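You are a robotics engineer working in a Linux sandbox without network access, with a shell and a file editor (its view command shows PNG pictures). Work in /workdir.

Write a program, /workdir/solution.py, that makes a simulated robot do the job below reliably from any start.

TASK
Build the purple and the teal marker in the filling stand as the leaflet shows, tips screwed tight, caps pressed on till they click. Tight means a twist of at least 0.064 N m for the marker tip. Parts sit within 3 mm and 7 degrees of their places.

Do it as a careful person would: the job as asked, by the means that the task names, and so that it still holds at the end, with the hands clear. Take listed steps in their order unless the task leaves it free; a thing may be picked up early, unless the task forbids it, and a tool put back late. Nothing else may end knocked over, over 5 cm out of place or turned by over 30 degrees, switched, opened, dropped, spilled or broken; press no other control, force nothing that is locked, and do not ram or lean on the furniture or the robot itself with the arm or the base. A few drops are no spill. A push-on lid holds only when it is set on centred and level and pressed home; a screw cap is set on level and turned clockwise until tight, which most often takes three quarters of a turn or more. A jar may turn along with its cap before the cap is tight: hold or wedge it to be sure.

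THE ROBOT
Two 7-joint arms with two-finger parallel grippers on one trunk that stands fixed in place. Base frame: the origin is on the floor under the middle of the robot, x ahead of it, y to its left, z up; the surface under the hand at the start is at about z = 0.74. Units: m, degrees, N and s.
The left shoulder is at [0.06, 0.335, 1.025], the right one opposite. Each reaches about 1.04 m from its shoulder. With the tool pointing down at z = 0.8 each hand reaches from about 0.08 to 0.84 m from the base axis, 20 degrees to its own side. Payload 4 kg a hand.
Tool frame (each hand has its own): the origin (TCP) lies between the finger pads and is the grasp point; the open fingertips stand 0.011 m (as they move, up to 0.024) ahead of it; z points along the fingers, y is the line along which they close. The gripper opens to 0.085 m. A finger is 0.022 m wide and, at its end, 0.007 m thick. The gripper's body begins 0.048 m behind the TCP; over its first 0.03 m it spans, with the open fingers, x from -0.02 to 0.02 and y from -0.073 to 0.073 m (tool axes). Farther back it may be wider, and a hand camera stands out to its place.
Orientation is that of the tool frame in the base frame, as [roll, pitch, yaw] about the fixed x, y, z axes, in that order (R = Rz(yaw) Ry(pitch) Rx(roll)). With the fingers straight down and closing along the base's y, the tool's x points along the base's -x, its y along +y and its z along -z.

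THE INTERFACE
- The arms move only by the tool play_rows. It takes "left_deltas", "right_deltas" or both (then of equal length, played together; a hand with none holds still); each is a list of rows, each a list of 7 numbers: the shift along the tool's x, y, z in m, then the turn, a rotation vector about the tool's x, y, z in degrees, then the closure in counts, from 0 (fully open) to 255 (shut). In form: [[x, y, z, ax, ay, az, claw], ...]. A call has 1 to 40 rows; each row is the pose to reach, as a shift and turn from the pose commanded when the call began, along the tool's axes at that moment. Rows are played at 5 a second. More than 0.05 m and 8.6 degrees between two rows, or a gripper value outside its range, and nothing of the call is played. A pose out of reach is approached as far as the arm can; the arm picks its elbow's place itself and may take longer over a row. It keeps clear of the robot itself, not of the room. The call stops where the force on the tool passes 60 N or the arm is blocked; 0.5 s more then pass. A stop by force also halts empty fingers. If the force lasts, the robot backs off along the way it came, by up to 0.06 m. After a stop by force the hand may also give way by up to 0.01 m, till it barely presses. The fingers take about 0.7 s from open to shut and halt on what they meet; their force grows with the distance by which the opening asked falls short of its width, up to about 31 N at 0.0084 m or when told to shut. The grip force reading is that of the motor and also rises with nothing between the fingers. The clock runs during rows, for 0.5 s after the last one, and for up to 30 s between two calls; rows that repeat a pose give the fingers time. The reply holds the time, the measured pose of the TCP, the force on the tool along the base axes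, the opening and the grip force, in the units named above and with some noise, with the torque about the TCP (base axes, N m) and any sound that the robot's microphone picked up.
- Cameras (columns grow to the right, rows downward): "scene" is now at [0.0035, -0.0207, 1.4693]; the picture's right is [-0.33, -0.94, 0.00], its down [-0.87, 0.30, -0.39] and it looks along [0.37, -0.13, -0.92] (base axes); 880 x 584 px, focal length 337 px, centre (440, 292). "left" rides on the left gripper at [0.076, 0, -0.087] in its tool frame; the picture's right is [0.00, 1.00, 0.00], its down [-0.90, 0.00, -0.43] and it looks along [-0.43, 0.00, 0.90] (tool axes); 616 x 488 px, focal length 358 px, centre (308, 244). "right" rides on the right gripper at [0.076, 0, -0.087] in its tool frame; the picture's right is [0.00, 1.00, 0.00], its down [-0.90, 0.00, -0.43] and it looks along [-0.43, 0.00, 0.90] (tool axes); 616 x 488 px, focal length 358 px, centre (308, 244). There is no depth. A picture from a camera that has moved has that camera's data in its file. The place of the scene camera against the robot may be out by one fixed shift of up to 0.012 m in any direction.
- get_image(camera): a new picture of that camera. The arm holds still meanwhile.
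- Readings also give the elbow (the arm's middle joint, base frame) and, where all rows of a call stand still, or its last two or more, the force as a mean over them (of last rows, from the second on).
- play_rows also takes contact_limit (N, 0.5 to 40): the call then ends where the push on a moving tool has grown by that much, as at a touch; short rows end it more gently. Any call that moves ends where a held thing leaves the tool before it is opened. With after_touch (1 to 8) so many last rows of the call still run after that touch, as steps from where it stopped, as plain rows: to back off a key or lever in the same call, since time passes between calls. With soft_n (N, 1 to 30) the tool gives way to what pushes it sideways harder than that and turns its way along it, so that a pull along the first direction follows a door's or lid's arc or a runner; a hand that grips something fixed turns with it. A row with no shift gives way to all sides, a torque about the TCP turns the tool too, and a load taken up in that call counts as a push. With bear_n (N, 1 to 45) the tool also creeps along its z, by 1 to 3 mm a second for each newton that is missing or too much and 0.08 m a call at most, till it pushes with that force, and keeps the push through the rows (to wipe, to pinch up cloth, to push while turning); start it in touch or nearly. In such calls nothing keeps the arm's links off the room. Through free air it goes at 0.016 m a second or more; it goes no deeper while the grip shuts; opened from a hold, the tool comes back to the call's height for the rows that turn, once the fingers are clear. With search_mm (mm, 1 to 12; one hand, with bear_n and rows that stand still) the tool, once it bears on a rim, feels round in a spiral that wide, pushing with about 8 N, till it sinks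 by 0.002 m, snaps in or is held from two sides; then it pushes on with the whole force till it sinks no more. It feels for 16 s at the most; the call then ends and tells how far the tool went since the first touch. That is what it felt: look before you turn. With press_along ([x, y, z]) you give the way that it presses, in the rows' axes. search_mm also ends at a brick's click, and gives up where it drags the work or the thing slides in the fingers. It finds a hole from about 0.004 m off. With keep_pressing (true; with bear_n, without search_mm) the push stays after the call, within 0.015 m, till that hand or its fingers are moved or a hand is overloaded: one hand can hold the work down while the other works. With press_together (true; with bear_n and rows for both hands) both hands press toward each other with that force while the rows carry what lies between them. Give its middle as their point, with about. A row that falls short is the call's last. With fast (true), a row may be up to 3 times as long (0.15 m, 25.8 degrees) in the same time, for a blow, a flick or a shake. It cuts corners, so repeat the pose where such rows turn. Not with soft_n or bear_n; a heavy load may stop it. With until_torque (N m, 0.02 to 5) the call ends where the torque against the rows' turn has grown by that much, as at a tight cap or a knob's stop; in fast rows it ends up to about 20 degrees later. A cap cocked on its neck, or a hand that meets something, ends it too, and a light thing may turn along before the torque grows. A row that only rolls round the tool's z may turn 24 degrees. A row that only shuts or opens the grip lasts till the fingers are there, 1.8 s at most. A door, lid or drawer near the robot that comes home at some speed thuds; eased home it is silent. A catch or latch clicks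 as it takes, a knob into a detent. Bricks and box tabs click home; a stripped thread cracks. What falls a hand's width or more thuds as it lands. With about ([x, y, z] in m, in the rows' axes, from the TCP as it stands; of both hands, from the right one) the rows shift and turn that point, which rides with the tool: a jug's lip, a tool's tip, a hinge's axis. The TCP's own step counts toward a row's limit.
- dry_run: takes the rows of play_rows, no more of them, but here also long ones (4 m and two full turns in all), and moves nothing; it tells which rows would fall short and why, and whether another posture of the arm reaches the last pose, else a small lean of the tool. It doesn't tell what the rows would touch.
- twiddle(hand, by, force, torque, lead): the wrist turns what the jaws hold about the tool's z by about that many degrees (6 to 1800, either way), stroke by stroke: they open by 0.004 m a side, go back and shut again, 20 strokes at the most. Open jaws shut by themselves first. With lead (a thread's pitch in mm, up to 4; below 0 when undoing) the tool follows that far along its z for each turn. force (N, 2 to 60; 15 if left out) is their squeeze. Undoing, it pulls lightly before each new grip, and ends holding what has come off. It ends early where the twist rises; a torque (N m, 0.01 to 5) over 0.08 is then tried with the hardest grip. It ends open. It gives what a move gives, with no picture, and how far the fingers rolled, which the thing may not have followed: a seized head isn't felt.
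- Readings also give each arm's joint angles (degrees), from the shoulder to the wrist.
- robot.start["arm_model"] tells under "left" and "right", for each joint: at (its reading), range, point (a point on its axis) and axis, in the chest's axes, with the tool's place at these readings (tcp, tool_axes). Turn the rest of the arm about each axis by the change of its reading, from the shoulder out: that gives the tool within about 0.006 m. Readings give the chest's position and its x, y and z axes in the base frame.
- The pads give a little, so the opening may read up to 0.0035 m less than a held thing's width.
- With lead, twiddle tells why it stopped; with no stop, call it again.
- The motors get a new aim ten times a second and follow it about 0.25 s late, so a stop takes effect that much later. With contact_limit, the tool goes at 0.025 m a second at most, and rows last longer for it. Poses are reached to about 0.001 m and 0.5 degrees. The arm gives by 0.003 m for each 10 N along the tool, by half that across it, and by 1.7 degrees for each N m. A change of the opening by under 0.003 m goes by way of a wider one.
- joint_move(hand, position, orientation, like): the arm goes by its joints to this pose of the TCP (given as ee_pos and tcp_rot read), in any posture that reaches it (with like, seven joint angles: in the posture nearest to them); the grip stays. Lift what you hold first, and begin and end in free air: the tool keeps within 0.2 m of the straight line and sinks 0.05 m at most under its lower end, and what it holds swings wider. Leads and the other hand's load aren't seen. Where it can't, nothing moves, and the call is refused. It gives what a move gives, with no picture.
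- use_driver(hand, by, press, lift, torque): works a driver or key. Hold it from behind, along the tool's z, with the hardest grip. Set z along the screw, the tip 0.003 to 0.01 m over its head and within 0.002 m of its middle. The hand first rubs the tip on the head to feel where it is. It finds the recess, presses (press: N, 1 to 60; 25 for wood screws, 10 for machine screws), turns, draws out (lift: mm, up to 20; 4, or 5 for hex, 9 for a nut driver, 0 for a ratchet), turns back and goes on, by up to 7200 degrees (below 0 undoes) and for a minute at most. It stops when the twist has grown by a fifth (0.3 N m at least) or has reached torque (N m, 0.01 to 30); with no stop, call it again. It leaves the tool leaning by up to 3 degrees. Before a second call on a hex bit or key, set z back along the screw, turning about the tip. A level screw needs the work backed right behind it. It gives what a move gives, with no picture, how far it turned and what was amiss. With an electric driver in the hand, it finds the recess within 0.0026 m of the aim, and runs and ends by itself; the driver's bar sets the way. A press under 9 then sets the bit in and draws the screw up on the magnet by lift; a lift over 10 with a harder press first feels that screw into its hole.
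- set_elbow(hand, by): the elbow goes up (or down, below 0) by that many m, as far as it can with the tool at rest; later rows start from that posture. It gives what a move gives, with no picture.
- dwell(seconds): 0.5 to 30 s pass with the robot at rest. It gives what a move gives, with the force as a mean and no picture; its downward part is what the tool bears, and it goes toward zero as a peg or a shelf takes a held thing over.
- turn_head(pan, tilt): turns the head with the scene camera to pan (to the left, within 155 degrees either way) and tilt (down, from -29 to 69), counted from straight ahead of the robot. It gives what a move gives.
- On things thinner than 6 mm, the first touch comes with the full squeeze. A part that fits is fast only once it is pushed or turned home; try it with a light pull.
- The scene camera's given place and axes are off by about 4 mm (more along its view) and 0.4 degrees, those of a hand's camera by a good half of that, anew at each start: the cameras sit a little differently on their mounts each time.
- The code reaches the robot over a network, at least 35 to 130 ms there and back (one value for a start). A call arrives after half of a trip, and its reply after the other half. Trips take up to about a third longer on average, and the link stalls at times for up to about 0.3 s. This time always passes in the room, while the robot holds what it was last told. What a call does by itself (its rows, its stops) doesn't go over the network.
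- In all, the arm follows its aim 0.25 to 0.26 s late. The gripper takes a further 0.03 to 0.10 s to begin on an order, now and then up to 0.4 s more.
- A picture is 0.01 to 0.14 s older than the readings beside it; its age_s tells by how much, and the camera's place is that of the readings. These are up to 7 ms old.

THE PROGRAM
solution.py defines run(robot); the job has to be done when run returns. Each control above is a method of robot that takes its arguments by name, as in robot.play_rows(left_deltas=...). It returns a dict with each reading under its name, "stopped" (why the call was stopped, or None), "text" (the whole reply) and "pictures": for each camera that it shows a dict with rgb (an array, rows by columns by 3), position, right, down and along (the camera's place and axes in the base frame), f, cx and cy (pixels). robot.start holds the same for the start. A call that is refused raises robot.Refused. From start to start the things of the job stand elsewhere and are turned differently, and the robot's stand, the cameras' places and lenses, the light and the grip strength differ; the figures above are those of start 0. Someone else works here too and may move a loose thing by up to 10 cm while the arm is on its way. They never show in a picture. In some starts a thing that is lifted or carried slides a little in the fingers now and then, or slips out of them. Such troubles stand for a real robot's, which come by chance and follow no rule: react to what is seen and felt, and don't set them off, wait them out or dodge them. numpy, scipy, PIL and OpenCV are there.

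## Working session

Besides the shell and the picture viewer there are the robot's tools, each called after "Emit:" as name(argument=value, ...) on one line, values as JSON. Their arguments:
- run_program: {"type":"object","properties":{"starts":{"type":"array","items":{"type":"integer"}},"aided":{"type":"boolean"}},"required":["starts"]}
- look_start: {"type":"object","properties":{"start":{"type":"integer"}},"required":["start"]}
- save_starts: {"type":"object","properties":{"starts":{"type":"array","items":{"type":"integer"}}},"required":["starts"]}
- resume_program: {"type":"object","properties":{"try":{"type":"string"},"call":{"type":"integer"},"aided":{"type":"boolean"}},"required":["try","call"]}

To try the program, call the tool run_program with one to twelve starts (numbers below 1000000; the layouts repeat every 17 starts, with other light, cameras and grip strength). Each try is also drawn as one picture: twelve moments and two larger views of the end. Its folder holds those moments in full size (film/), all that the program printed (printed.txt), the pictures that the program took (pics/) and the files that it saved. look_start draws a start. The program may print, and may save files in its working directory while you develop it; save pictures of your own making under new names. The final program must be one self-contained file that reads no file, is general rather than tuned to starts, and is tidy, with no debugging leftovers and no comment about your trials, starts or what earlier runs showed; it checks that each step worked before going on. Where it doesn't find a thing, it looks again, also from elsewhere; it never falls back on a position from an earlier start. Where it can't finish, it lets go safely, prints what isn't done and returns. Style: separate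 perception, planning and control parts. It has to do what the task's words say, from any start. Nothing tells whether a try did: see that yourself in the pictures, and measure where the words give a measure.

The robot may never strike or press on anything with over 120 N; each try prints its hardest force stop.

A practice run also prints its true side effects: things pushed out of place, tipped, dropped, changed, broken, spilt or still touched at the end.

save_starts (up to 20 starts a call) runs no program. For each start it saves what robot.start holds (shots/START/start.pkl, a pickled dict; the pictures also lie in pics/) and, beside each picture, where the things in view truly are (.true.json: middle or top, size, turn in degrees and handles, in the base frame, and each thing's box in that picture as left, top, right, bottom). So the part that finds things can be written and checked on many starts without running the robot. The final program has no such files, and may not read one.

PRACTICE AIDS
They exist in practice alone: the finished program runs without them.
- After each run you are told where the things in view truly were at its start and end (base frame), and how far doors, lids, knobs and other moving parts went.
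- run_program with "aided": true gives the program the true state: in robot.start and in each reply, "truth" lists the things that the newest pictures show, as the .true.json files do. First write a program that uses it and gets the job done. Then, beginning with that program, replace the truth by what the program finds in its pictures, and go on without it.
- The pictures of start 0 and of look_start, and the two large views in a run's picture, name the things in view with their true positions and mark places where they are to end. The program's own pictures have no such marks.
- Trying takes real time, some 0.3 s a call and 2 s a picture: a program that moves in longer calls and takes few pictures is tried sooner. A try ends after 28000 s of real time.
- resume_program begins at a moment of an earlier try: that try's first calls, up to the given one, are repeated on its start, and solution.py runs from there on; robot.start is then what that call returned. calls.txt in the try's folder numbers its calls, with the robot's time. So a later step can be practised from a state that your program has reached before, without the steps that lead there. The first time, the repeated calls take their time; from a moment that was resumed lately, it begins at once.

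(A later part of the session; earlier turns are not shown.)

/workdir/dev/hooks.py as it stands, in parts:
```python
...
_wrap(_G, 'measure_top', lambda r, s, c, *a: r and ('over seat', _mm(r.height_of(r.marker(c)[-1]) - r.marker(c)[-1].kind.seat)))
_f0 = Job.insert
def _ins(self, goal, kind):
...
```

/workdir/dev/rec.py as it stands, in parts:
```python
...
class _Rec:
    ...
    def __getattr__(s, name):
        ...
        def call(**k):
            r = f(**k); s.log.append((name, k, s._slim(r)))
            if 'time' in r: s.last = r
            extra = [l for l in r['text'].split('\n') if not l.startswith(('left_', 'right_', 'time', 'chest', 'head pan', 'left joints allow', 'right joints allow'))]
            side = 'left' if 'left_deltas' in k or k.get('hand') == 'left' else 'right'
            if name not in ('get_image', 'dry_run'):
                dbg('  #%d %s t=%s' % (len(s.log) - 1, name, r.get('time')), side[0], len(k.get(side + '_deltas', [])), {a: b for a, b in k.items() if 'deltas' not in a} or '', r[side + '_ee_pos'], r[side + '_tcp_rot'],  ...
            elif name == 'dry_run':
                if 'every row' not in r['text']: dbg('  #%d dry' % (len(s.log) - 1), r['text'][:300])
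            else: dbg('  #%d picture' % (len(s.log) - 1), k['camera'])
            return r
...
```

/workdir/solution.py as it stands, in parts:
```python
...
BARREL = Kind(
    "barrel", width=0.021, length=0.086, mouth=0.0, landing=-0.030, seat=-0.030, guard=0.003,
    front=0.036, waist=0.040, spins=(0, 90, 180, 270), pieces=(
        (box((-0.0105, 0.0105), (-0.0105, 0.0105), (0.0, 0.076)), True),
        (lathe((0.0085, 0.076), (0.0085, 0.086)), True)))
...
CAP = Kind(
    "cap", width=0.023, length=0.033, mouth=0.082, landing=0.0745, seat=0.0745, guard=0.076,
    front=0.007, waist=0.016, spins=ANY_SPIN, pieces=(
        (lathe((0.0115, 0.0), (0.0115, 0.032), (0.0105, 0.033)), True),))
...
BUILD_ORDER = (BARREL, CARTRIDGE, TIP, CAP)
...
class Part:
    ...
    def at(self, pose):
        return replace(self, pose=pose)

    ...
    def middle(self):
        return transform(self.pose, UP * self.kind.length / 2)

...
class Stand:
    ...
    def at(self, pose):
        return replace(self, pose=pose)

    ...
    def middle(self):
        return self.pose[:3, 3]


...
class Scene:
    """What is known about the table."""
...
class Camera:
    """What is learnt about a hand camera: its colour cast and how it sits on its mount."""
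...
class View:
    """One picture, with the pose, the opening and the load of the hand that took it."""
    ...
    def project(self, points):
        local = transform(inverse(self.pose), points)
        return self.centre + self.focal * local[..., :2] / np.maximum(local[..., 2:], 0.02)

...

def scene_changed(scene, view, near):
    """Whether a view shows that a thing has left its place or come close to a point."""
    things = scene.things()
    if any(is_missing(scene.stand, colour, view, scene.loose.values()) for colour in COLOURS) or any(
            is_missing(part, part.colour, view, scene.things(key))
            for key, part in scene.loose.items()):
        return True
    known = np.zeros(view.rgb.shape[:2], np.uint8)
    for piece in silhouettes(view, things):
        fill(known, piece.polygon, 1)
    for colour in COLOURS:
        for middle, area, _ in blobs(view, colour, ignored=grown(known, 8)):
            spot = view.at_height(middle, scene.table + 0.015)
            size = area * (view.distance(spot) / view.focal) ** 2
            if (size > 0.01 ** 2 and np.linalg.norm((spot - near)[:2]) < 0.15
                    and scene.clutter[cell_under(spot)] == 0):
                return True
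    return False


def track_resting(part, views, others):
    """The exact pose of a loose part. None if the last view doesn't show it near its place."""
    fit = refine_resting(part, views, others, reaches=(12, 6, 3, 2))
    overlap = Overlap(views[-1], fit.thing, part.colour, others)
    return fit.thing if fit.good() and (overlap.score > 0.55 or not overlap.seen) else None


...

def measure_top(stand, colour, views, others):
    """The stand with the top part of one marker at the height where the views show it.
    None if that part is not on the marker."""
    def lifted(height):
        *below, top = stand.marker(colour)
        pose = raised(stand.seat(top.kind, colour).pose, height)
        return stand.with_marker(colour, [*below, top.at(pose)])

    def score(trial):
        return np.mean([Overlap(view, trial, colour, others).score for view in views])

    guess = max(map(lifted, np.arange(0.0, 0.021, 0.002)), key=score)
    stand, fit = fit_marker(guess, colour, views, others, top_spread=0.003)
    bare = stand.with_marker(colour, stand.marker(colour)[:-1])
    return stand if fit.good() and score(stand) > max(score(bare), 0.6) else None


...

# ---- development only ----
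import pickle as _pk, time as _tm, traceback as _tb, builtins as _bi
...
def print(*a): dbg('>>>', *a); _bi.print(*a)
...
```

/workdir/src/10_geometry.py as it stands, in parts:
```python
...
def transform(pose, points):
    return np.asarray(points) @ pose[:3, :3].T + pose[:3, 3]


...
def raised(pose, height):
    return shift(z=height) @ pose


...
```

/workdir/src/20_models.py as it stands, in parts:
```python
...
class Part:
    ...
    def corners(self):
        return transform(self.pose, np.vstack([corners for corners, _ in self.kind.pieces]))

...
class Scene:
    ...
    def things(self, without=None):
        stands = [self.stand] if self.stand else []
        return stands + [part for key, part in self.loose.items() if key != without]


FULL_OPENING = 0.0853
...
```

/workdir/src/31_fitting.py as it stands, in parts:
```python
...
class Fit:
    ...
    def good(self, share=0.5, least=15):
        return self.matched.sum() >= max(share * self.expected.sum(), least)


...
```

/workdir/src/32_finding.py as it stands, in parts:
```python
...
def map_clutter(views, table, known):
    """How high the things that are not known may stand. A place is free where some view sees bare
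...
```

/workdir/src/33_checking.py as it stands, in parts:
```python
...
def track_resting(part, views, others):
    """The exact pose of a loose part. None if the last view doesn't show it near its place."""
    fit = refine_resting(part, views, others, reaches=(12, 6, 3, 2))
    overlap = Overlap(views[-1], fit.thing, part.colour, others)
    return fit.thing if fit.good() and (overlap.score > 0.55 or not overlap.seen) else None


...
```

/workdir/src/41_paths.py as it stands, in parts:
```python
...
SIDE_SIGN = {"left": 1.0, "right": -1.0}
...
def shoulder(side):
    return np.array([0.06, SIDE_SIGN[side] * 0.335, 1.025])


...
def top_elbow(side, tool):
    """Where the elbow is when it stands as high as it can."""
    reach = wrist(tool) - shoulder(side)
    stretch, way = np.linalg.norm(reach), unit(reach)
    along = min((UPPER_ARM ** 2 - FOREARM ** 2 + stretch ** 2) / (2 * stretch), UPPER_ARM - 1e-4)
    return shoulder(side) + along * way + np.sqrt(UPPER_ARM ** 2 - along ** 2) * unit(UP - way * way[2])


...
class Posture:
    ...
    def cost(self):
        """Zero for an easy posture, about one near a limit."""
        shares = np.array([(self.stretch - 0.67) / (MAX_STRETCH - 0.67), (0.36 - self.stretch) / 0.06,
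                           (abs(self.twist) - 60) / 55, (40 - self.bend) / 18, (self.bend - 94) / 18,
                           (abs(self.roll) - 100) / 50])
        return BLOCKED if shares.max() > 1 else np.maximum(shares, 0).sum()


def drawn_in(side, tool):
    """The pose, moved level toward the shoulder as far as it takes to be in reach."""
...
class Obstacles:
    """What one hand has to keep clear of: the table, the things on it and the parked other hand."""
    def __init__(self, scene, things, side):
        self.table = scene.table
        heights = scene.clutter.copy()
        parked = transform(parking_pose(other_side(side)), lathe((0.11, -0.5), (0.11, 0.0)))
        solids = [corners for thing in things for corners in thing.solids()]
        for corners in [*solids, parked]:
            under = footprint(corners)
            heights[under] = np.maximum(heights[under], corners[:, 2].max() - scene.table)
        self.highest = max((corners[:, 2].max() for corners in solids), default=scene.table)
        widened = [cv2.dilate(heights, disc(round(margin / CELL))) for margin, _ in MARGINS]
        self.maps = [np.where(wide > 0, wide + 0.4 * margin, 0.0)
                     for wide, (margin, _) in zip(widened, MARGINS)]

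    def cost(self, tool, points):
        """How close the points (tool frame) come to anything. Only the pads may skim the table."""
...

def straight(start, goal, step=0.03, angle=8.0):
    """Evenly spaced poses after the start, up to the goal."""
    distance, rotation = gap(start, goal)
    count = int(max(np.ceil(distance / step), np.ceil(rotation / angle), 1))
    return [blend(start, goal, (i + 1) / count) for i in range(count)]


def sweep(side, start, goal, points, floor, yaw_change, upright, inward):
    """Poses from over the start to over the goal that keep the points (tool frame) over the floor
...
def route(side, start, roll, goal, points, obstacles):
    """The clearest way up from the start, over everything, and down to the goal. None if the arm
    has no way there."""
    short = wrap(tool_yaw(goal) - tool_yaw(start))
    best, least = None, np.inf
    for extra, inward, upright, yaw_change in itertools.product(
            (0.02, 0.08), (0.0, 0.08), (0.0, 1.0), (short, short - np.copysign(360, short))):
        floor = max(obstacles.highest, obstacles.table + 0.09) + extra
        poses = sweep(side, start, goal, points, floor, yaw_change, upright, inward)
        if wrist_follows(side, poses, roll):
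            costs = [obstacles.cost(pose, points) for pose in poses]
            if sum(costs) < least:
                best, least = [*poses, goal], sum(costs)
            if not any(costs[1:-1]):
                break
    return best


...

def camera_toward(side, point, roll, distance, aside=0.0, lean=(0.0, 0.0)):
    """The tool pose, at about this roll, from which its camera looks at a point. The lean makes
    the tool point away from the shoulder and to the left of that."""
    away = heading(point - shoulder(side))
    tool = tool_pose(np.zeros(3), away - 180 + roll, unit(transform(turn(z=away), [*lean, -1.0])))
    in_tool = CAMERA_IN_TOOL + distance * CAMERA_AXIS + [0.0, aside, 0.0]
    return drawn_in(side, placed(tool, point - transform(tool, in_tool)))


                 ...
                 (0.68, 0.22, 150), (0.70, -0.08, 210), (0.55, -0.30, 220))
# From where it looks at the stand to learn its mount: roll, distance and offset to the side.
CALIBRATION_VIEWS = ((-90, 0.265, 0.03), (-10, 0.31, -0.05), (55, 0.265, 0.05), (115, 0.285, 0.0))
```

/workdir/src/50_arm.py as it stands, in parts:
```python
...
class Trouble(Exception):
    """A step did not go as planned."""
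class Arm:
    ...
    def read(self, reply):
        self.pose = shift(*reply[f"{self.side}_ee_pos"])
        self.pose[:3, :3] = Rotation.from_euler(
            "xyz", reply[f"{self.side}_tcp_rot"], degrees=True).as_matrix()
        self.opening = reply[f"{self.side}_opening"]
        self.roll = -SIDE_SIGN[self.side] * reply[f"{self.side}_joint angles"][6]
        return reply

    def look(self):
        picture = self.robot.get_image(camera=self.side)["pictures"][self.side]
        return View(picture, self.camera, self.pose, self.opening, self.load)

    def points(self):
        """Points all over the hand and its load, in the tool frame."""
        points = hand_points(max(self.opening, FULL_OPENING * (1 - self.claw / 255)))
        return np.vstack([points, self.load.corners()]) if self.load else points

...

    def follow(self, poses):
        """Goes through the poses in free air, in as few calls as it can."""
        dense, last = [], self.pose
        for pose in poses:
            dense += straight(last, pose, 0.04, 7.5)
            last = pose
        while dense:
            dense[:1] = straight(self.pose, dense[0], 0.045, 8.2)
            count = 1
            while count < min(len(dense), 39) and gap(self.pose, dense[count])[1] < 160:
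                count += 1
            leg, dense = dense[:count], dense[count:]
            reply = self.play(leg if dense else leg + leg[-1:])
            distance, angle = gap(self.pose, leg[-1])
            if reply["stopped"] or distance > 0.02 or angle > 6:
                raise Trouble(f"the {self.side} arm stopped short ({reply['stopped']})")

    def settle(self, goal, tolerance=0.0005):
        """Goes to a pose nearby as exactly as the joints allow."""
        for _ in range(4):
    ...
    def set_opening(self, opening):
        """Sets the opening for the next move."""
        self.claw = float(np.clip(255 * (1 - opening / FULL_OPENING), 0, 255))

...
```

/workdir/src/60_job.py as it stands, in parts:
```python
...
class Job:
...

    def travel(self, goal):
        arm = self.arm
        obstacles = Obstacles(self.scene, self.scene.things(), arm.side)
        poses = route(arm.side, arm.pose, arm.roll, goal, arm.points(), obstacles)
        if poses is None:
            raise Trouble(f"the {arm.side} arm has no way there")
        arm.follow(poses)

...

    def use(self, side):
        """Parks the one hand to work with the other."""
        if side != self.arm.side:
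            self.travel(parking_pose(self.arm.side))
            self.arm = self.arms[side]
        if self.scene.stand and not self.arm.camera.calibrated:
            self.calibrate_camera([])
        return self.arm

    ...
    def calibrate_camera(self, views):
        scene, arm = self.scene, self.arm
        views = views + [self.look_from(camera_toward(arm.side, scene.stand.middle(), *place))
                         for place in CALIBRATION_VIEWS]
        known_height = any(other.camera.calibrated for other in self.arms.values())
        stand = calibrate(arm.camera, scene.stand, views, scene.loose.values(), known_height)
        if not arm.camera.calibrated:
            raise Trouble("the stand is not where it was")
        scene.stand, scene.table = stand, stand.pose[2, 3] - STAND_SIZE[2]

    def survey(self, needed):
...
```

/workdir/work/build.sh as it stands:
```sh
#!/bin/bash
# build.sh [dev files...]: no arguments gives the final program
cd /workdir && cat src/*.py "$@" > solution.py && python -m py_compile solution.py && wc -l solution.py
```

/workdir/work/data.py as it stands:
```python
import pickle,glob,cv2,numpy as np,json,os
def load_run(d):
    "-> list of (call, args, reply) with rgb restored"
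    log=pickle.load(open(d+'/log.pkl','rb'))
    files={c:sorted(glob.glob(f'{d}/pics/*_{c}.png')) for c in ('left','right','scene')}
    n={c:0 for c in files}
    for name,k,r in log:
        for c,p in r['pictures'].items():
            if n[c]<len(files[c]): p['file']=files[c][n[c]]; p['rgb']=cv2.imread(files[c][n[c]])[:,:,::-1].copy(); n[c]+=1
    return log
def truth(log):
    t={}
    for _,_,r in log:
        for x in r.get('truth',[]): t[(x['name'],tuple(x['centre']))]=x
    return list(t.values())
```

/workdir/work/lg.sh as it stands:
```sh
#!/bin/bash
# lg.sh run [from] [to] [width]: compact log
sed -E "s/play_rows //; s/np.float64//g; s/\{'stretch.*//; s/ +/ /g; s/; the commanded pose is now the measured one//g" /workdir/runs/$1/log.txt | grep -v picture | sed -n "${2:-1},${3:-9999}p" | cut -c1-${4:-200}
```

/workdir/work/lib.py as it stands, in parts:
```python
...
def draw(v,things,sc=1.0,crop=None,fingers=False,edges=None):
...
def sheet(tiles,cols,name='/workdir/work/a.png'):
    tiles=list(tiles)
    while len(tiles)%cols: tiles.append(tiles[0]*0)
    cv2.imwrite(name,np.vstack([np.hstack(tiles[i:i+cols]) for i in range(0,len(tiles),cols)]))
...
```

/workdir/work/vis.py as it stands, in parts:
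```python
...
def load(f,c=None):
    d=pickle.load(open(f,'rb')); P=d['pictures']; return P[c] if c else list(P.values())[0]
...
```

```bash
cd /workdir && cat > work/ed.py <<'E'
def sub(f,a,b,cnt=1):
    f='/workdir/'+f; s=open(f).read(); assert a in s,(f,a); open(f,'w').write(s.replace(a,b,cnt))
def between(f,a,b,new):
    f='/workdir/'+f; s=open(f).read(); i=s.index(a); j=s.index(b,i) if b else len(s); open(f,'w').write(s[:i]+new+s[j:])
E
cd work && python - <<'E'
from ed import *
f='src/41_paths.py'
between(f,'# From where it looks at the stand',None,'''# From where it looks at the stand to learn how it sits on its mount: roll, distance and lean.
CALIBRATION_VIEWS = ((-100, 0.25, (0.1, -0.6)), (-35, 0.25, (0.1, 0.6)),
                     (35, 0.25, (0.1, -0.6)), (100, 0.25, (0.1, 0.6)))
''')
sub(f,'distance, aside=0.0, lean','distance, lean')
sub(f,' + [0.0, aside, 0.0]','')
sub(f,'''        self.highest = max((corners[:, 2].max() for corners in solids), default=scene.table)
''','''        self.floor = max([scene.table + 0.09] + [corners[:, 2].max() for corners in solids]) + 0.02
''')
sub(f,'''

def straight(''','''
    def above(self, side, tool, points):
        """The pose, raised as far as it takes to be over everything."""
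        lowest = transform(tool, points)[:, 2].min()
        for height in max(self.floor - lowest, 0.0) + np.arange(0.0, 0.13, 0.03):
            pose = drawn_in(side, raised(tool, height))
            if not self.cost(pose, points):
                break
        return pose


def straight(''')
sub(f,'(0.02, 0.08), (0.0, 0.08)','(0.0, 0.06), (0.0, 0.08)')
sub(f,'''        floor = max(obstacles.highest, obstacles.table + 0.09) + extra
        poses = sweep(side, start, goal, points, floor, yaw_change''','''        poses = sweep(side, start, goal, points, obstacles.floor + extra, yaw_change''')
f='src/50_arm.py'
sub(f,'''        self.roll = -SIDE''','''        self.elbow = np.array(reply[f"{self.side}_elbow"])
        self.roll = -SIDE''')
sub(f,'''    def follow(self, poses):
        """Goes through the poses in free air, in as few calls as it can."""''','''    def keep_elbow_up(self):
        """The elbow wanders as the hand rolls; it must not swing out into the room."""
        top = top_elbow(self.side, self.pose)
        outward = SIDE_SIGN[self.side] * (self.elbow - shoulder(self.side))[1] > 0.03
        if np.linalg.norm(self.elbow - top) > (0.04 if outward else 0.10):
            self.read(self.robot.set_elbow(hand=self.side, by=float(top[2] - self.elbow[2] + 0.01)))

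    def follow(self, poses):
        """Goes through the poses in free air, with a pause for the elbow in long turns."""''')
sub(f,'[1] < 160:','[1] < 100:')
sub(f,'''stopped short ({reply['stopped']})")
''','''stopped short ({reply['stopped']})")
            if len(leg) > 3:
                self.keep_elbow_up()
''')
f='src/60_job.py'
between(f,'    def travel(self','    def use(','''    def obstacles(self):
        return Obstacles(self.scene, self.scene.things(), self.arm.side)

    def travel(self, goal):
        arm = self.arm
        poses = route(arm.side, arm.pose, arm.roll, goal, arm.points(), self.obstacles())
        if poses is None:
            raise Trouble(f"the {arm.side} arm has no way there")
        arm.follow(poses)

    def look_from(self, pose):
        arm = self.arm
        if not arm.load:
            arm.set_opening(FULL_OPENING)
        self.travel(self.obstacles().above(arm.side, pose, arm.points()))
        return arm.look()

''')
sub(f,'''                if not arm.camera.calibrated:
                    self.calibrate_camera(views)
''','''                if not arm.camera.calibrated:
                    scene.clutter = map_clutter(views, scene.table, scene.things())
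                    self.calibrate_camera(views)
''')
sub('src/33_checking.py','return fit.thing if fit.good() and (overlap.score > 0.55 or not overlap.seen) else None','return fit.thing if (overlap.score > 0.55 if overlap.seen else fit.good()) else None')
sub('dev/rec.py',"r['stopped'] or '', extra or '')","'E', [round(j, 2) for j in r[side + '_elbow']], r['stopped'] or '', extra or '')")
sub('dev/hooks.py',"_f0 = Job.insert","MAX_TROUBLES = 2\n_f0 = Job.insert")
E
./build.sh dev/rec.py dev/hooks.py
```

```text
1849 solution.py
```

Emit:
run_program(starts=[1], aided=true)

```text
start 1: the program ran to its end; ended at 891 s after 391 calls; force stops 0; side effects: none; picture: runs/014_start1/film.png
truly, at the start (base frame, m): filling stand middle [0.456, 0.106, 0.759], turned 5.0 degrees; marker barrel middle [0.52, -0.045, 0.751], turned -107.0 degrees; ink cartridge middle [0.652, 0.016, 0.79], turned -94.0 degrees; marker barrel middle [0.558, -0.172, 0.751], turned -127.0 degrees; ink cartridge middle [0.656, 0.072, 0.79], turned -94.0 degrees; marker tip middle [0.509, 0.013, 0.767], turned 67.0 degrees; marker cap middle [0.692, -0.092, 0.756], turned 74.0 degrees; marker tip middle [0.379, -0.078, 0.767], turned 112.0 degrees; marker cap middle [0.738, -0.05, 0.756], turned 130.0 degrees; communion board middle [0.55, 0.295, 0.752], turned -90.0 degrees; communion cup middle [0.675, 0.25, 0.759], turned -90.0 degrees; communion cup middle [0.68, 0.315, 0.759], turned -90.0 degrees; communion cup middle [0.68, 0.185, 0.759], turned -90.0 degrees; communion cup middle [0.675, 0.38, 0.759], turned -90.0 degrees; flask cap middle [0.515, 0.485, 0.748], turned 90.0 degrees; juice flask middle [0.605, 0.485, 0.779], turned -90.0 degrees
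truly, at the end (base frame, m): filling stand middle [0.456, 0.106, 0.759], turned 5.0 degrees; marker barrel middle [0.416, 0.102, 0.791], turned -85.0 degrees; marker barrel middle [0.495, 0.11, 0.791], turned 6.0 degrees; marker tip middle [0.416, 0.102, 0.852], turned 20.0 degrees; marker cap middle [0.506, -0.042, 0.752], turned 70.0 degrees; marker tip middle [0.495, 0.11, 0.852], turned 148.0 degrees; marker cap middle [0.738, -0.05, 0.756], turned 130.0 degrees; flask cap middle [0.515, 0.485, 0.748], turned 90.0 degrees; communion board middle [0.55, 0.295, 0.752], turned -90.0 degrees
teal barrel: it slipped out of the fingers
purple cartridge: it does not go in
teal cap: there is no room for the hand
teal cap: there is no room for the hand
Not done: purple cap, teal cap.
```

```bash
cd /workdir && work/lg.sh 014_start1 | grep -n -E "^==|>>>|calibrate|set_elbow" | cut -c1-150 | awk 'NR<=200' | sed -E 's/ F \[[^]]*\]//; s/ w 0.*J/ J/' | grep -v set_elbow; work/lg.sh 014_start1 1 9999 260| grep -B1 set_elbow | head -12; grep -c set_elbow runs/014_start1/log.txt
```

```text
3:== survey purple barrel
16:* calibrate (0.1s) (True, array([455.5, 106.3, 777.8]), array([ 76.6, 0.7, -90.4]), (0.3))
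18:== take cost 9.9 right purple barrel tool [535. -49.5 768. ] yaw -17 tilt 35 lean -55 spin None lying True 
27:== seat cost 0.6 right purple barrel tool [397.9 101. 807.3] yaw 5 tilt 55 lean -55 spin 0 lying False 
40:== inspect purple barrel
46:== take cost 2.3 right teal barrel tool [ 570.4 -181.1 768. ] yaw 143 tilt 35 lean 55 spin None lying True 
55:== seat cost 1.4 right teal barrel tool [497.2 92.8 806.3] yaw -85 tilt 55 lean 55 spin 270 lying False 
58:>>> teal barrel: it slipped out of the fingers
61:== survey teal barrel
70:== take cost 12.8 left teal barrel tool [582.1 90.4 768.4] yaw -91 tilt 20 lean 70 spin None lying True 
80:* calibrate (0.1s) (True, array([455.6, 106.3, 777.8]), array([ 74.6, 0.4, -80. ]), (0.14))
89:== lay cost 8.6 left teal barrel tool [ 450.4 -182.3 768.9] yaw -135 tilt 20 lean 70 spin None lying True 
96:== take cost 2.6 left teal barrel tool [ 445.4 -187.3 766.8] yaw 45 tilt 45 lean -45 spin None lying True 
107:== seat cost 0.4 left teal barrel tool [496.9 93.3 808.3] yaw 95 tilt 45 lean -45 spin 90 lying False 
124:== inspect teal barrel
130:== take cost 0.1 left purple cartridge tool [651.9 15.7 834.1] yaw 120 tilt 12 lean 12 spin None lying False 
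139:== seat cost 0.0 left purple cartridge tool [415.3 102.9 863. ] yaw 80 tilt 12 lean 12 spin 75 lying False 
142:== seat cost 0.0 left purple cartridge tool [416.1 104.6 862.9] yaw 65 tilt 10 lean 10 spin 60 lying False 
145:== seat cost 0.0 left purple cartridge tool [414.9 102. 862.6] yaw 65 tilt 8 lean 8 spin 60 lying False 
161:>>> purple cartridge: it does not go in
163:== survey purple cartridge
172:== seat cost 0.0 left purple cartridge tool [415.6 101.8 862.6] yaw 65 tilt 8 lean 8 spin 60 lying False 
176:== seat cost 0.0 left purple cartridge tool [416.3 105.2 863.2] yaw 80 tilt 13 lean 13 spin 75 lying False 
179:== seat cost 0.0 left purple cartridge tool [415.9 102.9 863.1] yaw 80 tilt 12 lean 12 spin 75 lying False 
186:== seat cost 0.0 left purple cartridge tool [415.3 100. 862.9] yaw 80 tilt 11 lean 11 spin 75 lying False 
203:== inspect purple cartridge
209:== take cost 0.1 left teal cartridge tool [656.5 71.5 834.1] yaw 90 tilt 12 lean 12 spin None lying False 
220:== seat cost 0.0 left teal cartridge tool [495.6 109.4 863.1] yaw 80 tilt 12 lean 12 spin 75 lying False 
234:== inspect teal cartridge
239:== take cost 0.7 left purple tip tool [504.2 42.1 769. ] yaw 90 tilt 0 lean 0 spin None lying False 
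249:== seat cost 0.0 left purple tip tool [415.4 102.7 858.4] yaw 50 tilt 0 lean -0 spin 45 lying False 
265:== screw purple tip
266:== come_over cost 0.0 left purple tip tool [415.6 102.6 857.7] yaw 140 tilt 0 lean 0 spin None lying False 
276:== inspect purple tip
281:== take cost 0.0 left teal tip tool [379. -77.7 769. ] yaw 30 tilt 0 lean 0 spin None lying False 
293:== seat cost 0.0 left teal tip tool [495.9 110. 858.4] yaw 65 tilt 0 lean 0 spin 60 lying False 
307:== screw teal tip
308:== come_over cost 0.7 left teal tip tool [495.9 109.5 858.3] yaw 155 tilt 0 lean 0 spin None lying False 
322:== inspect teal tip
327:== take cost 0.5 left purple cap tool [691.4 -91.9 773.4] yaw 120 tilt 24 lean 24 spin None lying False 
337:== seat cost 0.2 left purple cap tool [415.9 102.8 884.1] yaw -160 tilt 24 lean 24 spin 195 lying False 
340:== seat cost 0.5 left purple cap tool [415.8 102.8 886.7] yaw -160 tilt 35 lean 35 spin 195 lying False 
344:== seat cost 0.9 left purple cap tool [414.9 101.9 883.8] yaw -130 tilt 47 lean 47 spin 225 lying False 
347:== seat cost 0.1 left purple cap tool [415.2 100.8 886.3] yaw 80 tilt 23 lean 23 spin 75 lying False 
352:== seat cost 0.5 left purple cap tool [416. 105.3 880.3] yaw 80 tilt 31 lean 31 spin 75 lying False 
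358:== seat cost 0.8 left purple cap tool [414.4 101.8 879.1] yaw -145 tilt 43 lean 43 spin 210 lying False 
364:== seat cost 0.3 left purple cap tool [415.8 102.8 882.6] yaw 80 tilt 26 lean 26 spin 75 lying False 
369:== seat cost 0.9 left purple cap tool [415.1 102.1 878. ] yaw -130 tilt 49 lean 49 spin 225 lying False 
374:== seat cost 0.2 left purple cap tool [416.9 103.1 885. ] yaw -160 tilt 24 lean 24 spin 195 lying False 
377:== seat cost 0.6 left purple cap tool [415.7 102.6 885.7] yaw 80 tilt 37 lean 37 spin 75 lying False 
383:== seat cost 0.7 left purple cap tool [416.1 104.8 879.7] yaw 80 tilt 38 lean 38 spin 75 lying False 
387:== seat cost 0.9 left purple cap tool [415.1 102.1 878. ] yaw -130 tilt 49 lean 49 spin 225 lying False 
392:== seat cost 0.2 left purple cap tool [417.5 103.4 886.1] yaw -160 tilt 24 lean 24 spin 195 lying False 
395:== seat cost 0.7 left purple cap tool [415.7 102.7 884.9] yaw 80 tilt 38 lean 38 spin 75 lying False 
401:== seat cost 0.9 left purple cap tool [415.2 102.2 878. ] yaw -130 tilt 49 lean 49 spin 225 lying False 
406:== seat cost 0.2 left purple cap tool [417.3 103.3 885.6] yaw -160 tilt 24 lean 24 spin 195 lying False 
409:== seat cost 0.7 left purple cap tool [415.6 102.4 886.2] yaw 80 tilt 38 lean 38 spin 75 lying False 
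414:== seat cost 0.9 left purple cap tool [415.3 102.3 877.9] yaw -130 tilt 49 lean 49 spin 225 lying False 
419:== seat cost 0.2 left purple cap tool [418.1 103.6 886.8] yaw -160 tilt 23 lean 23 spin 195 lying False 
422:== seat cost 0.7 left purple cap tool [415.1 99.3 888.2] yaw 80 tilt 39 lean 39 spin 75 lying False 
428:== seat cost 0.9 left purple cap tool [416.9 104.2 877.7] yaw -130 tilt 51 lean 51 spin 225 lying False 
433:== seat cost 0.2 left purple cap tool [415.1 99.1 883.3] yaw 80 tilt 25 lean 25 spin 75 lying False 
438:== seat cost 0.9 left purple cap tool [416.9 104.3 878. ] yaw -130 tilt 49 lean 49 spin 225 lying False 
443:== lay cost 0.0 left purple cap tool [ 521.3 -164.1 773.8] yaw 60 tilt 24 lean 24 spin None lying False 
447:>>> teal cap: there is no room for the hand
450:== survey teal cap
460:>>> teal cap: there is no room for the hand
465:>>> Not done: purple cap, teal cap.
 #21 t=43.2 r 19 [0.476, 0.0641, 0.9118] [168.6, -29.4, 151.6] F [0.6, 0.6, -0.7] w 0.0853 J [2, 60, -61, 69, 19, 69, 99] E [0.42, -0.32, 1.24] 
 #22 set_elbow t=45.5 r 0 {'hand': 'right', 'by': 0.08361284695589853} [0.4757, 0.0643, 0.9122] [168.5, -29.3, 151.6] F [-0.2, 0.4, 0.4] w 0.0853 J [18, 48, -18, 70, -19, 69, 125] E [0.36, -0.24, 1.31] 
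--
 #69 t=140.6 r 15 [0.2692, -0.3595, 1.0593] [-179.9, -0.3, -0.2] F [0.2, -1.4, -1.1] w 0.0851 J [44, -20, 36, 116, 12, 80, -12] E [-0.03, -0.43, 1.42] 
 #70 set_elbow t=142.2 r 0 {'hand': 'right', 'by': 0.023318073636562346} [0.2695, -0.3593, 1.0593] [-179.9, -0.4, -0.2] F [1.4, -1.1, 0.1] w 0.0851 J [21, -15, 21, 116, 6, 78, -2] E [-0.04, -0.37, 1.43] 
--
 #72 t=148.4 l 10 [0.4616, 0.1529, 0.9118] [-168.5, -29.5, -133.0] F [-0.8, -0.4, 0.1] w 0.0852 J [-14, 35, -26, 98, -19, 58, 133] E [0.29, 0.4, 1.37] 
 #73 set_elbow t=149.6 l 0 {'hand': 'left', 'by': 0.019954180050500973} [0.4614, 0.153, 0.9119] [-168.5, -29.5, -133.0] F [0.0, -0.1, -0.8] w 0.0852 J [-8, 33, -17, 99, -25, 60, 138] E [0.28, 0.37, 1.38] 
--
 #79 t=165.9 l 23 [0.4174, 0.0763, 0.913] [168.7, -29.3, 72.9] F [0.0, -0.4, -0.4] w 0.0852 J [93, 43, 61, 101, -7, 55, -106] E [0.05, 0.03, 1.33] 
 #80 set_elbow t=168.0 l 0 {'hand': 'left', 'by': 0.06339633301627677} [0.4174, 0.0768, 0.9125] [168.7, -29.3, 72.9] F [0.6, -0.5, 0.0] w 0.0852 J [74, 33, 27, 100, 20, 57, -132] E [0.13, 0.11, 1.38] 
--
31
```

View /workdir/runs/014_start1/film.png

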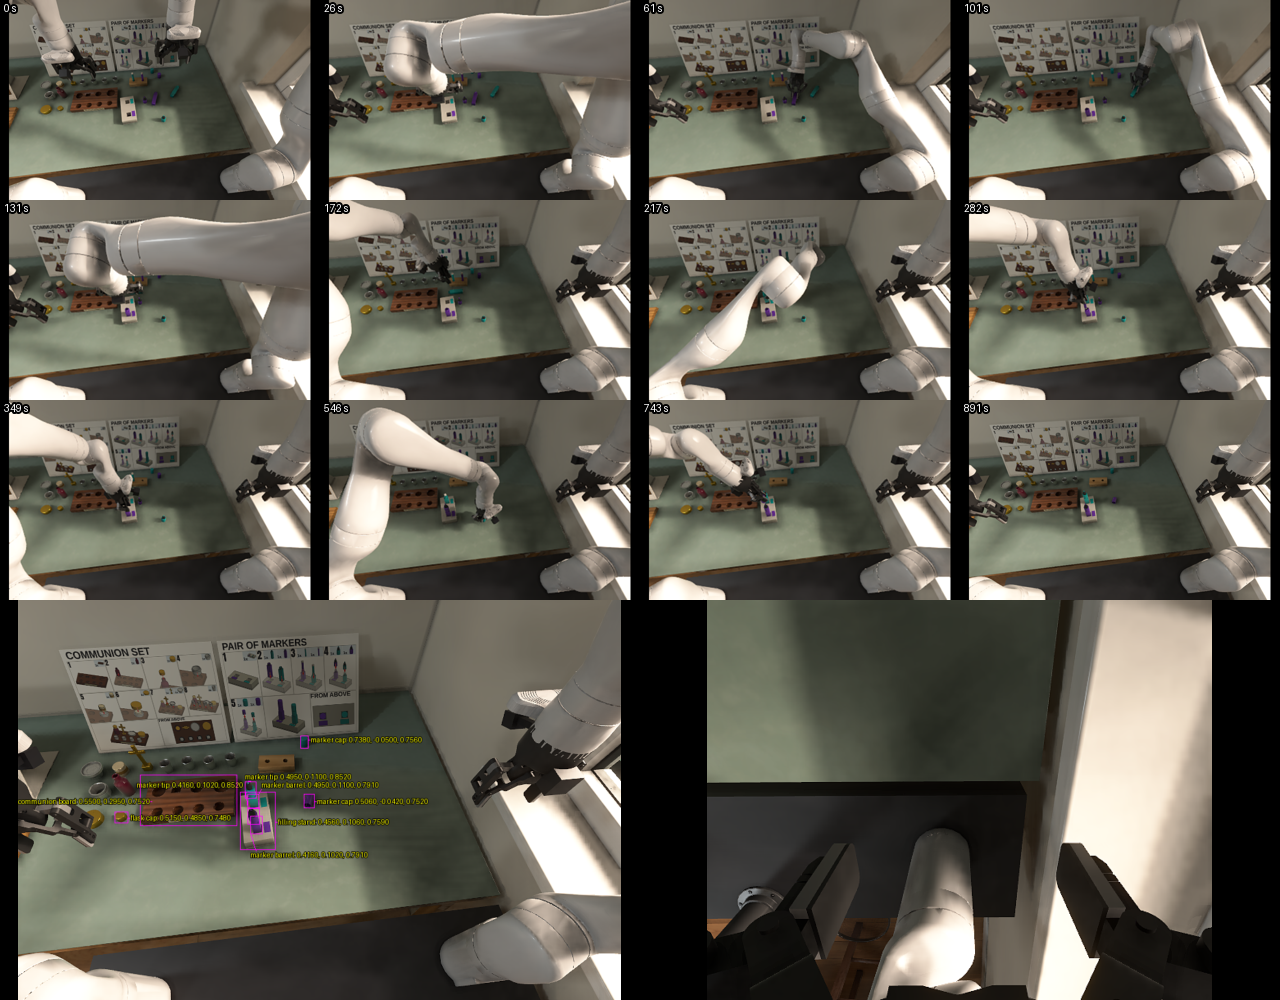

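```bash
cd /workdir && work/lg.sh 014_start1 55 60 330; work/lg.sh 014_start1 137 162 250 | sed -E 's/ J \[.*E \[[^]]*\]//'; grep -A3 -E "^== seat.*(cartridge|tip|cap)" runs/014_start1/log.txt | grep picture | awk '{printf $1" "}'; work/lg.sh 014_start1 443 459 260 | grep -v "#"
```

```text
== seat cost 1.4 right teal barrel tool [497.2 92.8 806.3] yaw -85 tilt 55 lean 55 spin 270 lying False 
 #53 t=107.6 r 28 [0.5357, -0.0531, 0.9145] [-138.3, 0.9, 25.4] F [-0.6, 0.5, -0.2] w 0.0001 J [9, 47, -1, 75, -40, 77, 32] E [0.36, -0.29, 1.31] stopped in row 23 (right hand): the held thing left the tool ['heard: thud', 'stopped in row 23 (right hand): the held thing left the tool']
 #54 dwell t=108.6 r 0 {'seconds': 0.5} [0.5359, -0.0533, 0.9144] [-138.3, 0.9, 25.4] F [1.3, -0.7, 0.0] w 0.0001 J [9, 47, -1, 75, -40, 77, 32] E [0.37, -0.29, 1.31] 
>>> teal barrel: it slipped out of the fingers
 #55 t=109.8 r 2 [0.5359, -0.0533, 0.9144] [-138.3, 0.9, 25.4] F [-1.3, -0.4, 0.3] w 0.0121 J [9, 47, -1, 75, -40, 77, 32] E [0.37, -0.29, 1.31] 
 #56 t=111.9 r 8 [0.5362, -0.0537, 0.9857] [-138.4, 0.9, 25.4] F [0.1, 0.4, -1.3] w 0.0121 J [8, 42, -1, 70, -39, 84, 26] E [0.34, -0.29, 1.33] 
 #129 t=250.1 l 3 [0.652, 0.0165, 0.834] [-179.8, -11.7, -60.4] F [-0.5, -0.1, 0.0] w 0.0117 
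 #130 t=252.2 l 8 [0.6521, 0.0167, 0.8742] [-179.7, -11.6, -60.4] F [-0.1, -0.3, -1.0] w 0.0117 
== seat cost 0.0 left purple cartridge tool [415.3 102.9 863. ] yaw 80 tilt 12 lean 12 spin 75 lying False 
 #131 t=255.1 l 11 [0.4145, 0.1018, 0.9488] [179.8, -11.7, -99.7] F [0.3, 0.1, -0.4] w 0.0117 
* track_held (0.3s) ('foot', array([-12.9, -0. , 84.9]), 'moved', array([ 4.8, -0. , -1.4]), array([0. , 1.7, 0. ]))
== seat cost 0.0 left purple cartridge tool [416.1 104.6 862.9] yaw 65 tilt 10 lean 10 spin 60 lying False 
 #133 t=257.3 l 6 [0.4164, 0.1047, 0.9469] [-179.8, -10.3, -114.8] F [-0.3, 0.0, 0.3] w 0.0117 
* track_held (0.3s) ('foot', array([-13.1, 0. , 89.7]), 'moved', array([-0.2, 0. , 4.8]), array([ 0. , 2.2, -0. ]))
== seat cost 0.0 left purple cartridge tool [414.9 102. 862.6] yaw 65 tilt 8 lean 8 spin 60 lying False 
 #135 t=259.4 l 6 [0.415, 0.1026, 0.9516] [-179.9, -7.7, -114.8] F [0.6, 0.2, -0.6] w 0.0117 
* track_held (0.0s) ('foot', array([-12.5, 0. , 89.7]), 'moved', array([ 0.6, -0. , -0. ]), array([0. , 0.3, 0. ]))
* fit_marker (0.0s) (array([ 0.2, -0.1, 0. ]), (0.04), 'seat', array([415.6, 102.7]), array([178]), array([217]))
 #137 t=260.5 l 2 [0.4151, 0.1028, 0.9317] [-179.9, -7.7, -114.8] F [-0.3, 0.7, -1.0] w 0.0117 
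* track_held (0.3s) ('foot', array([-12.8, 0.1, 89.7]), 'moved', array([-0.3, 0.1, -0. ]), array([-0. , -0.1, 0. ]))
* fit_marker (0.0s) (array([0.1, 0.2, 0. ]), (0.0), 'seat', array([415.8, 102.9]), array([192]), array([235]))
 #139 t=261.9 l 2 [0.4159, 0.1013, 0.9253] [179.9, -7.2, -114.7] F [-0.7, -0.7, 0.3] w 0.0117 
 #140 t=262.8 l 2 [0.415, 0.1025, 0.9267] [-179.9, -7.7, -114.8] F [0.3, 0.3, -0.4] w 0.0117 
-- insert goal [415.5 102.2 862.6] off [-0.5 0.3 64.1]
 #141 t=264.0 l 23 {'contact_limit': 4.0} [0.4156, 0.1024, 0.9236] [180.0, -7.7, -114.8] F [-0.5, 0.2, 1.1] w 0.0117 stopped in row 3 (left hand): the force on the tool changed by as much as was a
 #142 dwell t=265.0 r 0 {'seconds': 0.5} [0.2694, -0.3593, 1.0593] [-179.9, -0.4, -0.2] F [-0.2, 0.2, 0.7] w 0.0851 
 #143 t=282.2 l 8 {'bear_n': 6, 'press_along': [-0.13398618541829205, 0.0017295910885909982, 0.9909816903614925], 'search_mm': 4} [0.4167, 0.1026, 0.9231] [-179.6, -7.8, -115.4] F [-0.3, 0.3, 5.2] w 0.0117 J [18, 24, -13, 103, -3, 54, 88] E [0.22, 0.
 #144 t=283.2 l 22 {'contact_limit': 4.0} [0.4175, 0.1024, 0.9235] [-179.7, -7.8, -115.0] F [-0.5, 0.4, 1.0] w 0.0117 stopped in row 2 (left hand): the force on the tool changed by as much as was 
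 #145 dwell t=284.2 r 0 {'seconds': 0.5} [0.2694, -0.3593, 1.0593] [-179.9, -0.4, -0.2] F [-0.3, -0.5, -1.3] w 0.0851 
-- inserted off [ 1.1 0.4 60.8]
>>> purple cartridge: it does not go in
 #146 t=286.4 l 8 [0.4169, 0.1029, 0.9936] [-179.9, -7.8, -114.5] F [0.6, 0.2, 0.3] w 0.0117 
#132 #134 #136 #161 #163 #165 #170 #197 #219 #254 #289 #292 #294 #300 #317 #325 #331 #342 #352 == lay cost 0.0 left purple cap tool [ 521.3 -164.1 773.8] yaw 60 tilt 24 lean 24 spin None lying False 
>>> teal cap: there is no room for the hand
== survey teal cap
* find_stand (0.8s) (array([455.7, 106.1, 777.8]), (5.2))
* find_parts (1.7s) teal cap [737.7 -49.9 756.3] | purple cap [505.8 -41.7 751.3] lying -20
```

```bash
cd /workdir/work && cat > replay.py <<'E'
"""Replays a logged run through that run's own solution.py, catching the arguments of chosen functions."""
import pickle,os,re,sys,io,contextlib
from data import load_run
class Done(BaseException): pass
class Fake:
    class Refused(Exception): pass
    def __init__(s,log): s.log=log; s.i=0; s.start=log[0][2]
    def __getattr__(s,name):
        def call(**k):
            s.i+=1
            if s.i>=len(s.log) or s.log[s.i][0]!=name: print('replay ends at',s.i,name); raise Done
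            return s.log[s.i][2]
        return call
def replay(run,names):
    src=open(f'/workdir/runs/{run}/solution.py').read()
    mt=re.search(r'\nMAX_TROUBLES = (\d+)\n',src.split('# ---- development only')[-1])
    G={'__name__':'__main__'}; exec(src.split('# ---- development only')[0],G)
    if mt: G['MAX_TROUBLES']=int(mt.group(1))
    log=load_run(f'/workdir/runs/{run}'); R=Fake(log); got=[]
    def dump(o):
        n=type(o).__name__
        if n=='View': return ('View',R.views[id(o)],o.tool,o.opening,dump(o.load),o.camera.mount.copy(),o.camera.gains,o.camera.edge_bias)
        if n=='Part': return ('Part',o.kind.name,o.colour,o.pose,o.bare)
        if n=='Kind': return ('Kind',o.name)
        if n=='Stand': return ('Stand',o.pose,dump(list(o.built)))
        if n=='Scene': return ('Scene',o.table,o.clutter,dump(o.stand),dump(list(o.loose.values())))
        if n in('list','tuple','dict_values'): return [dump(x) for x in o]
        if n=='dict': return [dump(x) for x in o.values()]
        if n in('Fit','Camera'): return None
        return o
    R.views={}; keep=[]; l0=G['Arm'].look
    def look(self): v=l0(self); R.views[id(v)]=R.i; keep.append(v); return v
    G['Arm'].look=look
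    for n in names:
        def mk(n,f):
            def g(*a,**k):
                d=dump(a); r=f(*a,**k); got.append((n,R.i,d,dump(r))); return r
            return g
        G[n]=mk(n,G[n])
    try: G['run'](R)
    except Done: pass
    pickle.dump(got,open(f'/workdir/runs/{run}/caught.pkl','wb'))
if __name__=='__main__':
    for r in sys.argv[1:]: replay(r,['track_held','track_resting','fit_marker','measure_top','find_parts','find_stand','map_clutter','scene_changed'])
E
cat >> lib.py <<'E'
def caught(run,name):
    "-> list of (call, args, result) rebuilt with the current source"
    log=load_run(f'/workdir/runs/{run}'); K={k.name:k for k in BUILD_ORDER}
    def un(o):
        if isinstance(o,list): return [un(x) for x in o]
        if not isinstance(o,tuple): return o
        if o[0]=='Kind': return K[o[1]]
        if o[0]=='Part': return Part(K[o[1]],o[2],o[3],tuple(o[4]))
        if o[0]=='Stand': return Stand(o[1],tuple(un(o[2])))
        if o[0]=='Scene': return Scene(o[1],o[2],un(o[3]),{p.key:p for p in un(o[4])})
        c=Camera.__new__(Camera); c.mount,c.gains,c.edge_bias=o[5:8]; c.calibrated=True
        v=View(list(log[o[1]][2]['pictures'].values())[0],c,o[2],o[3],un(o[4])); v.call=o[1]; return v
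    return [(i,un(a),un(r)) for n,i,a,r in pickle.load(open(f'/workdir/runs/{run}/caught.pkl','rb')) if n==name]
def mm(v): return (np.asarray(v)*1e3).round(1)
E
time python replay.py 014_start1 && cat > t9.py <<'E'
from lib import *
C=caught('014_start1','track_held'); first={}; tiles=[]; n={}
for i,(v,others),r in C:
    k=v.load.key; first.setdefault(k,v.load); n[k]=n.get(k,0)+1
    if k[0] is not BARREL and n[k]<=(4 if k[0] is CAP else 2):
        p=first[k].at(v.tool@first[k].pose); tiles.append(draw(v,[p],380,(v.project(p.middle()),85))); print(i,p)
sheet(tiles,4)
E
python t9.py
```

```text
teal barrel: it slipped out of the fingers
purple cartridge: it does not go in
teal cap: there is no room for the hand
teal cap: there is no room for the hand
Not done: purple cap, teal cap.
132 purple cartridge
134 purple cartridge
197 teal cartridge
200 teal cartridge
219 purple tip
222 purple tip
254 teal tip
256 teal tip
289 purple cap
292 purple cap
294 purple cap
298 purple cap
real	0m43.396s
user	0m42.569s
sys	0m1.240s
```

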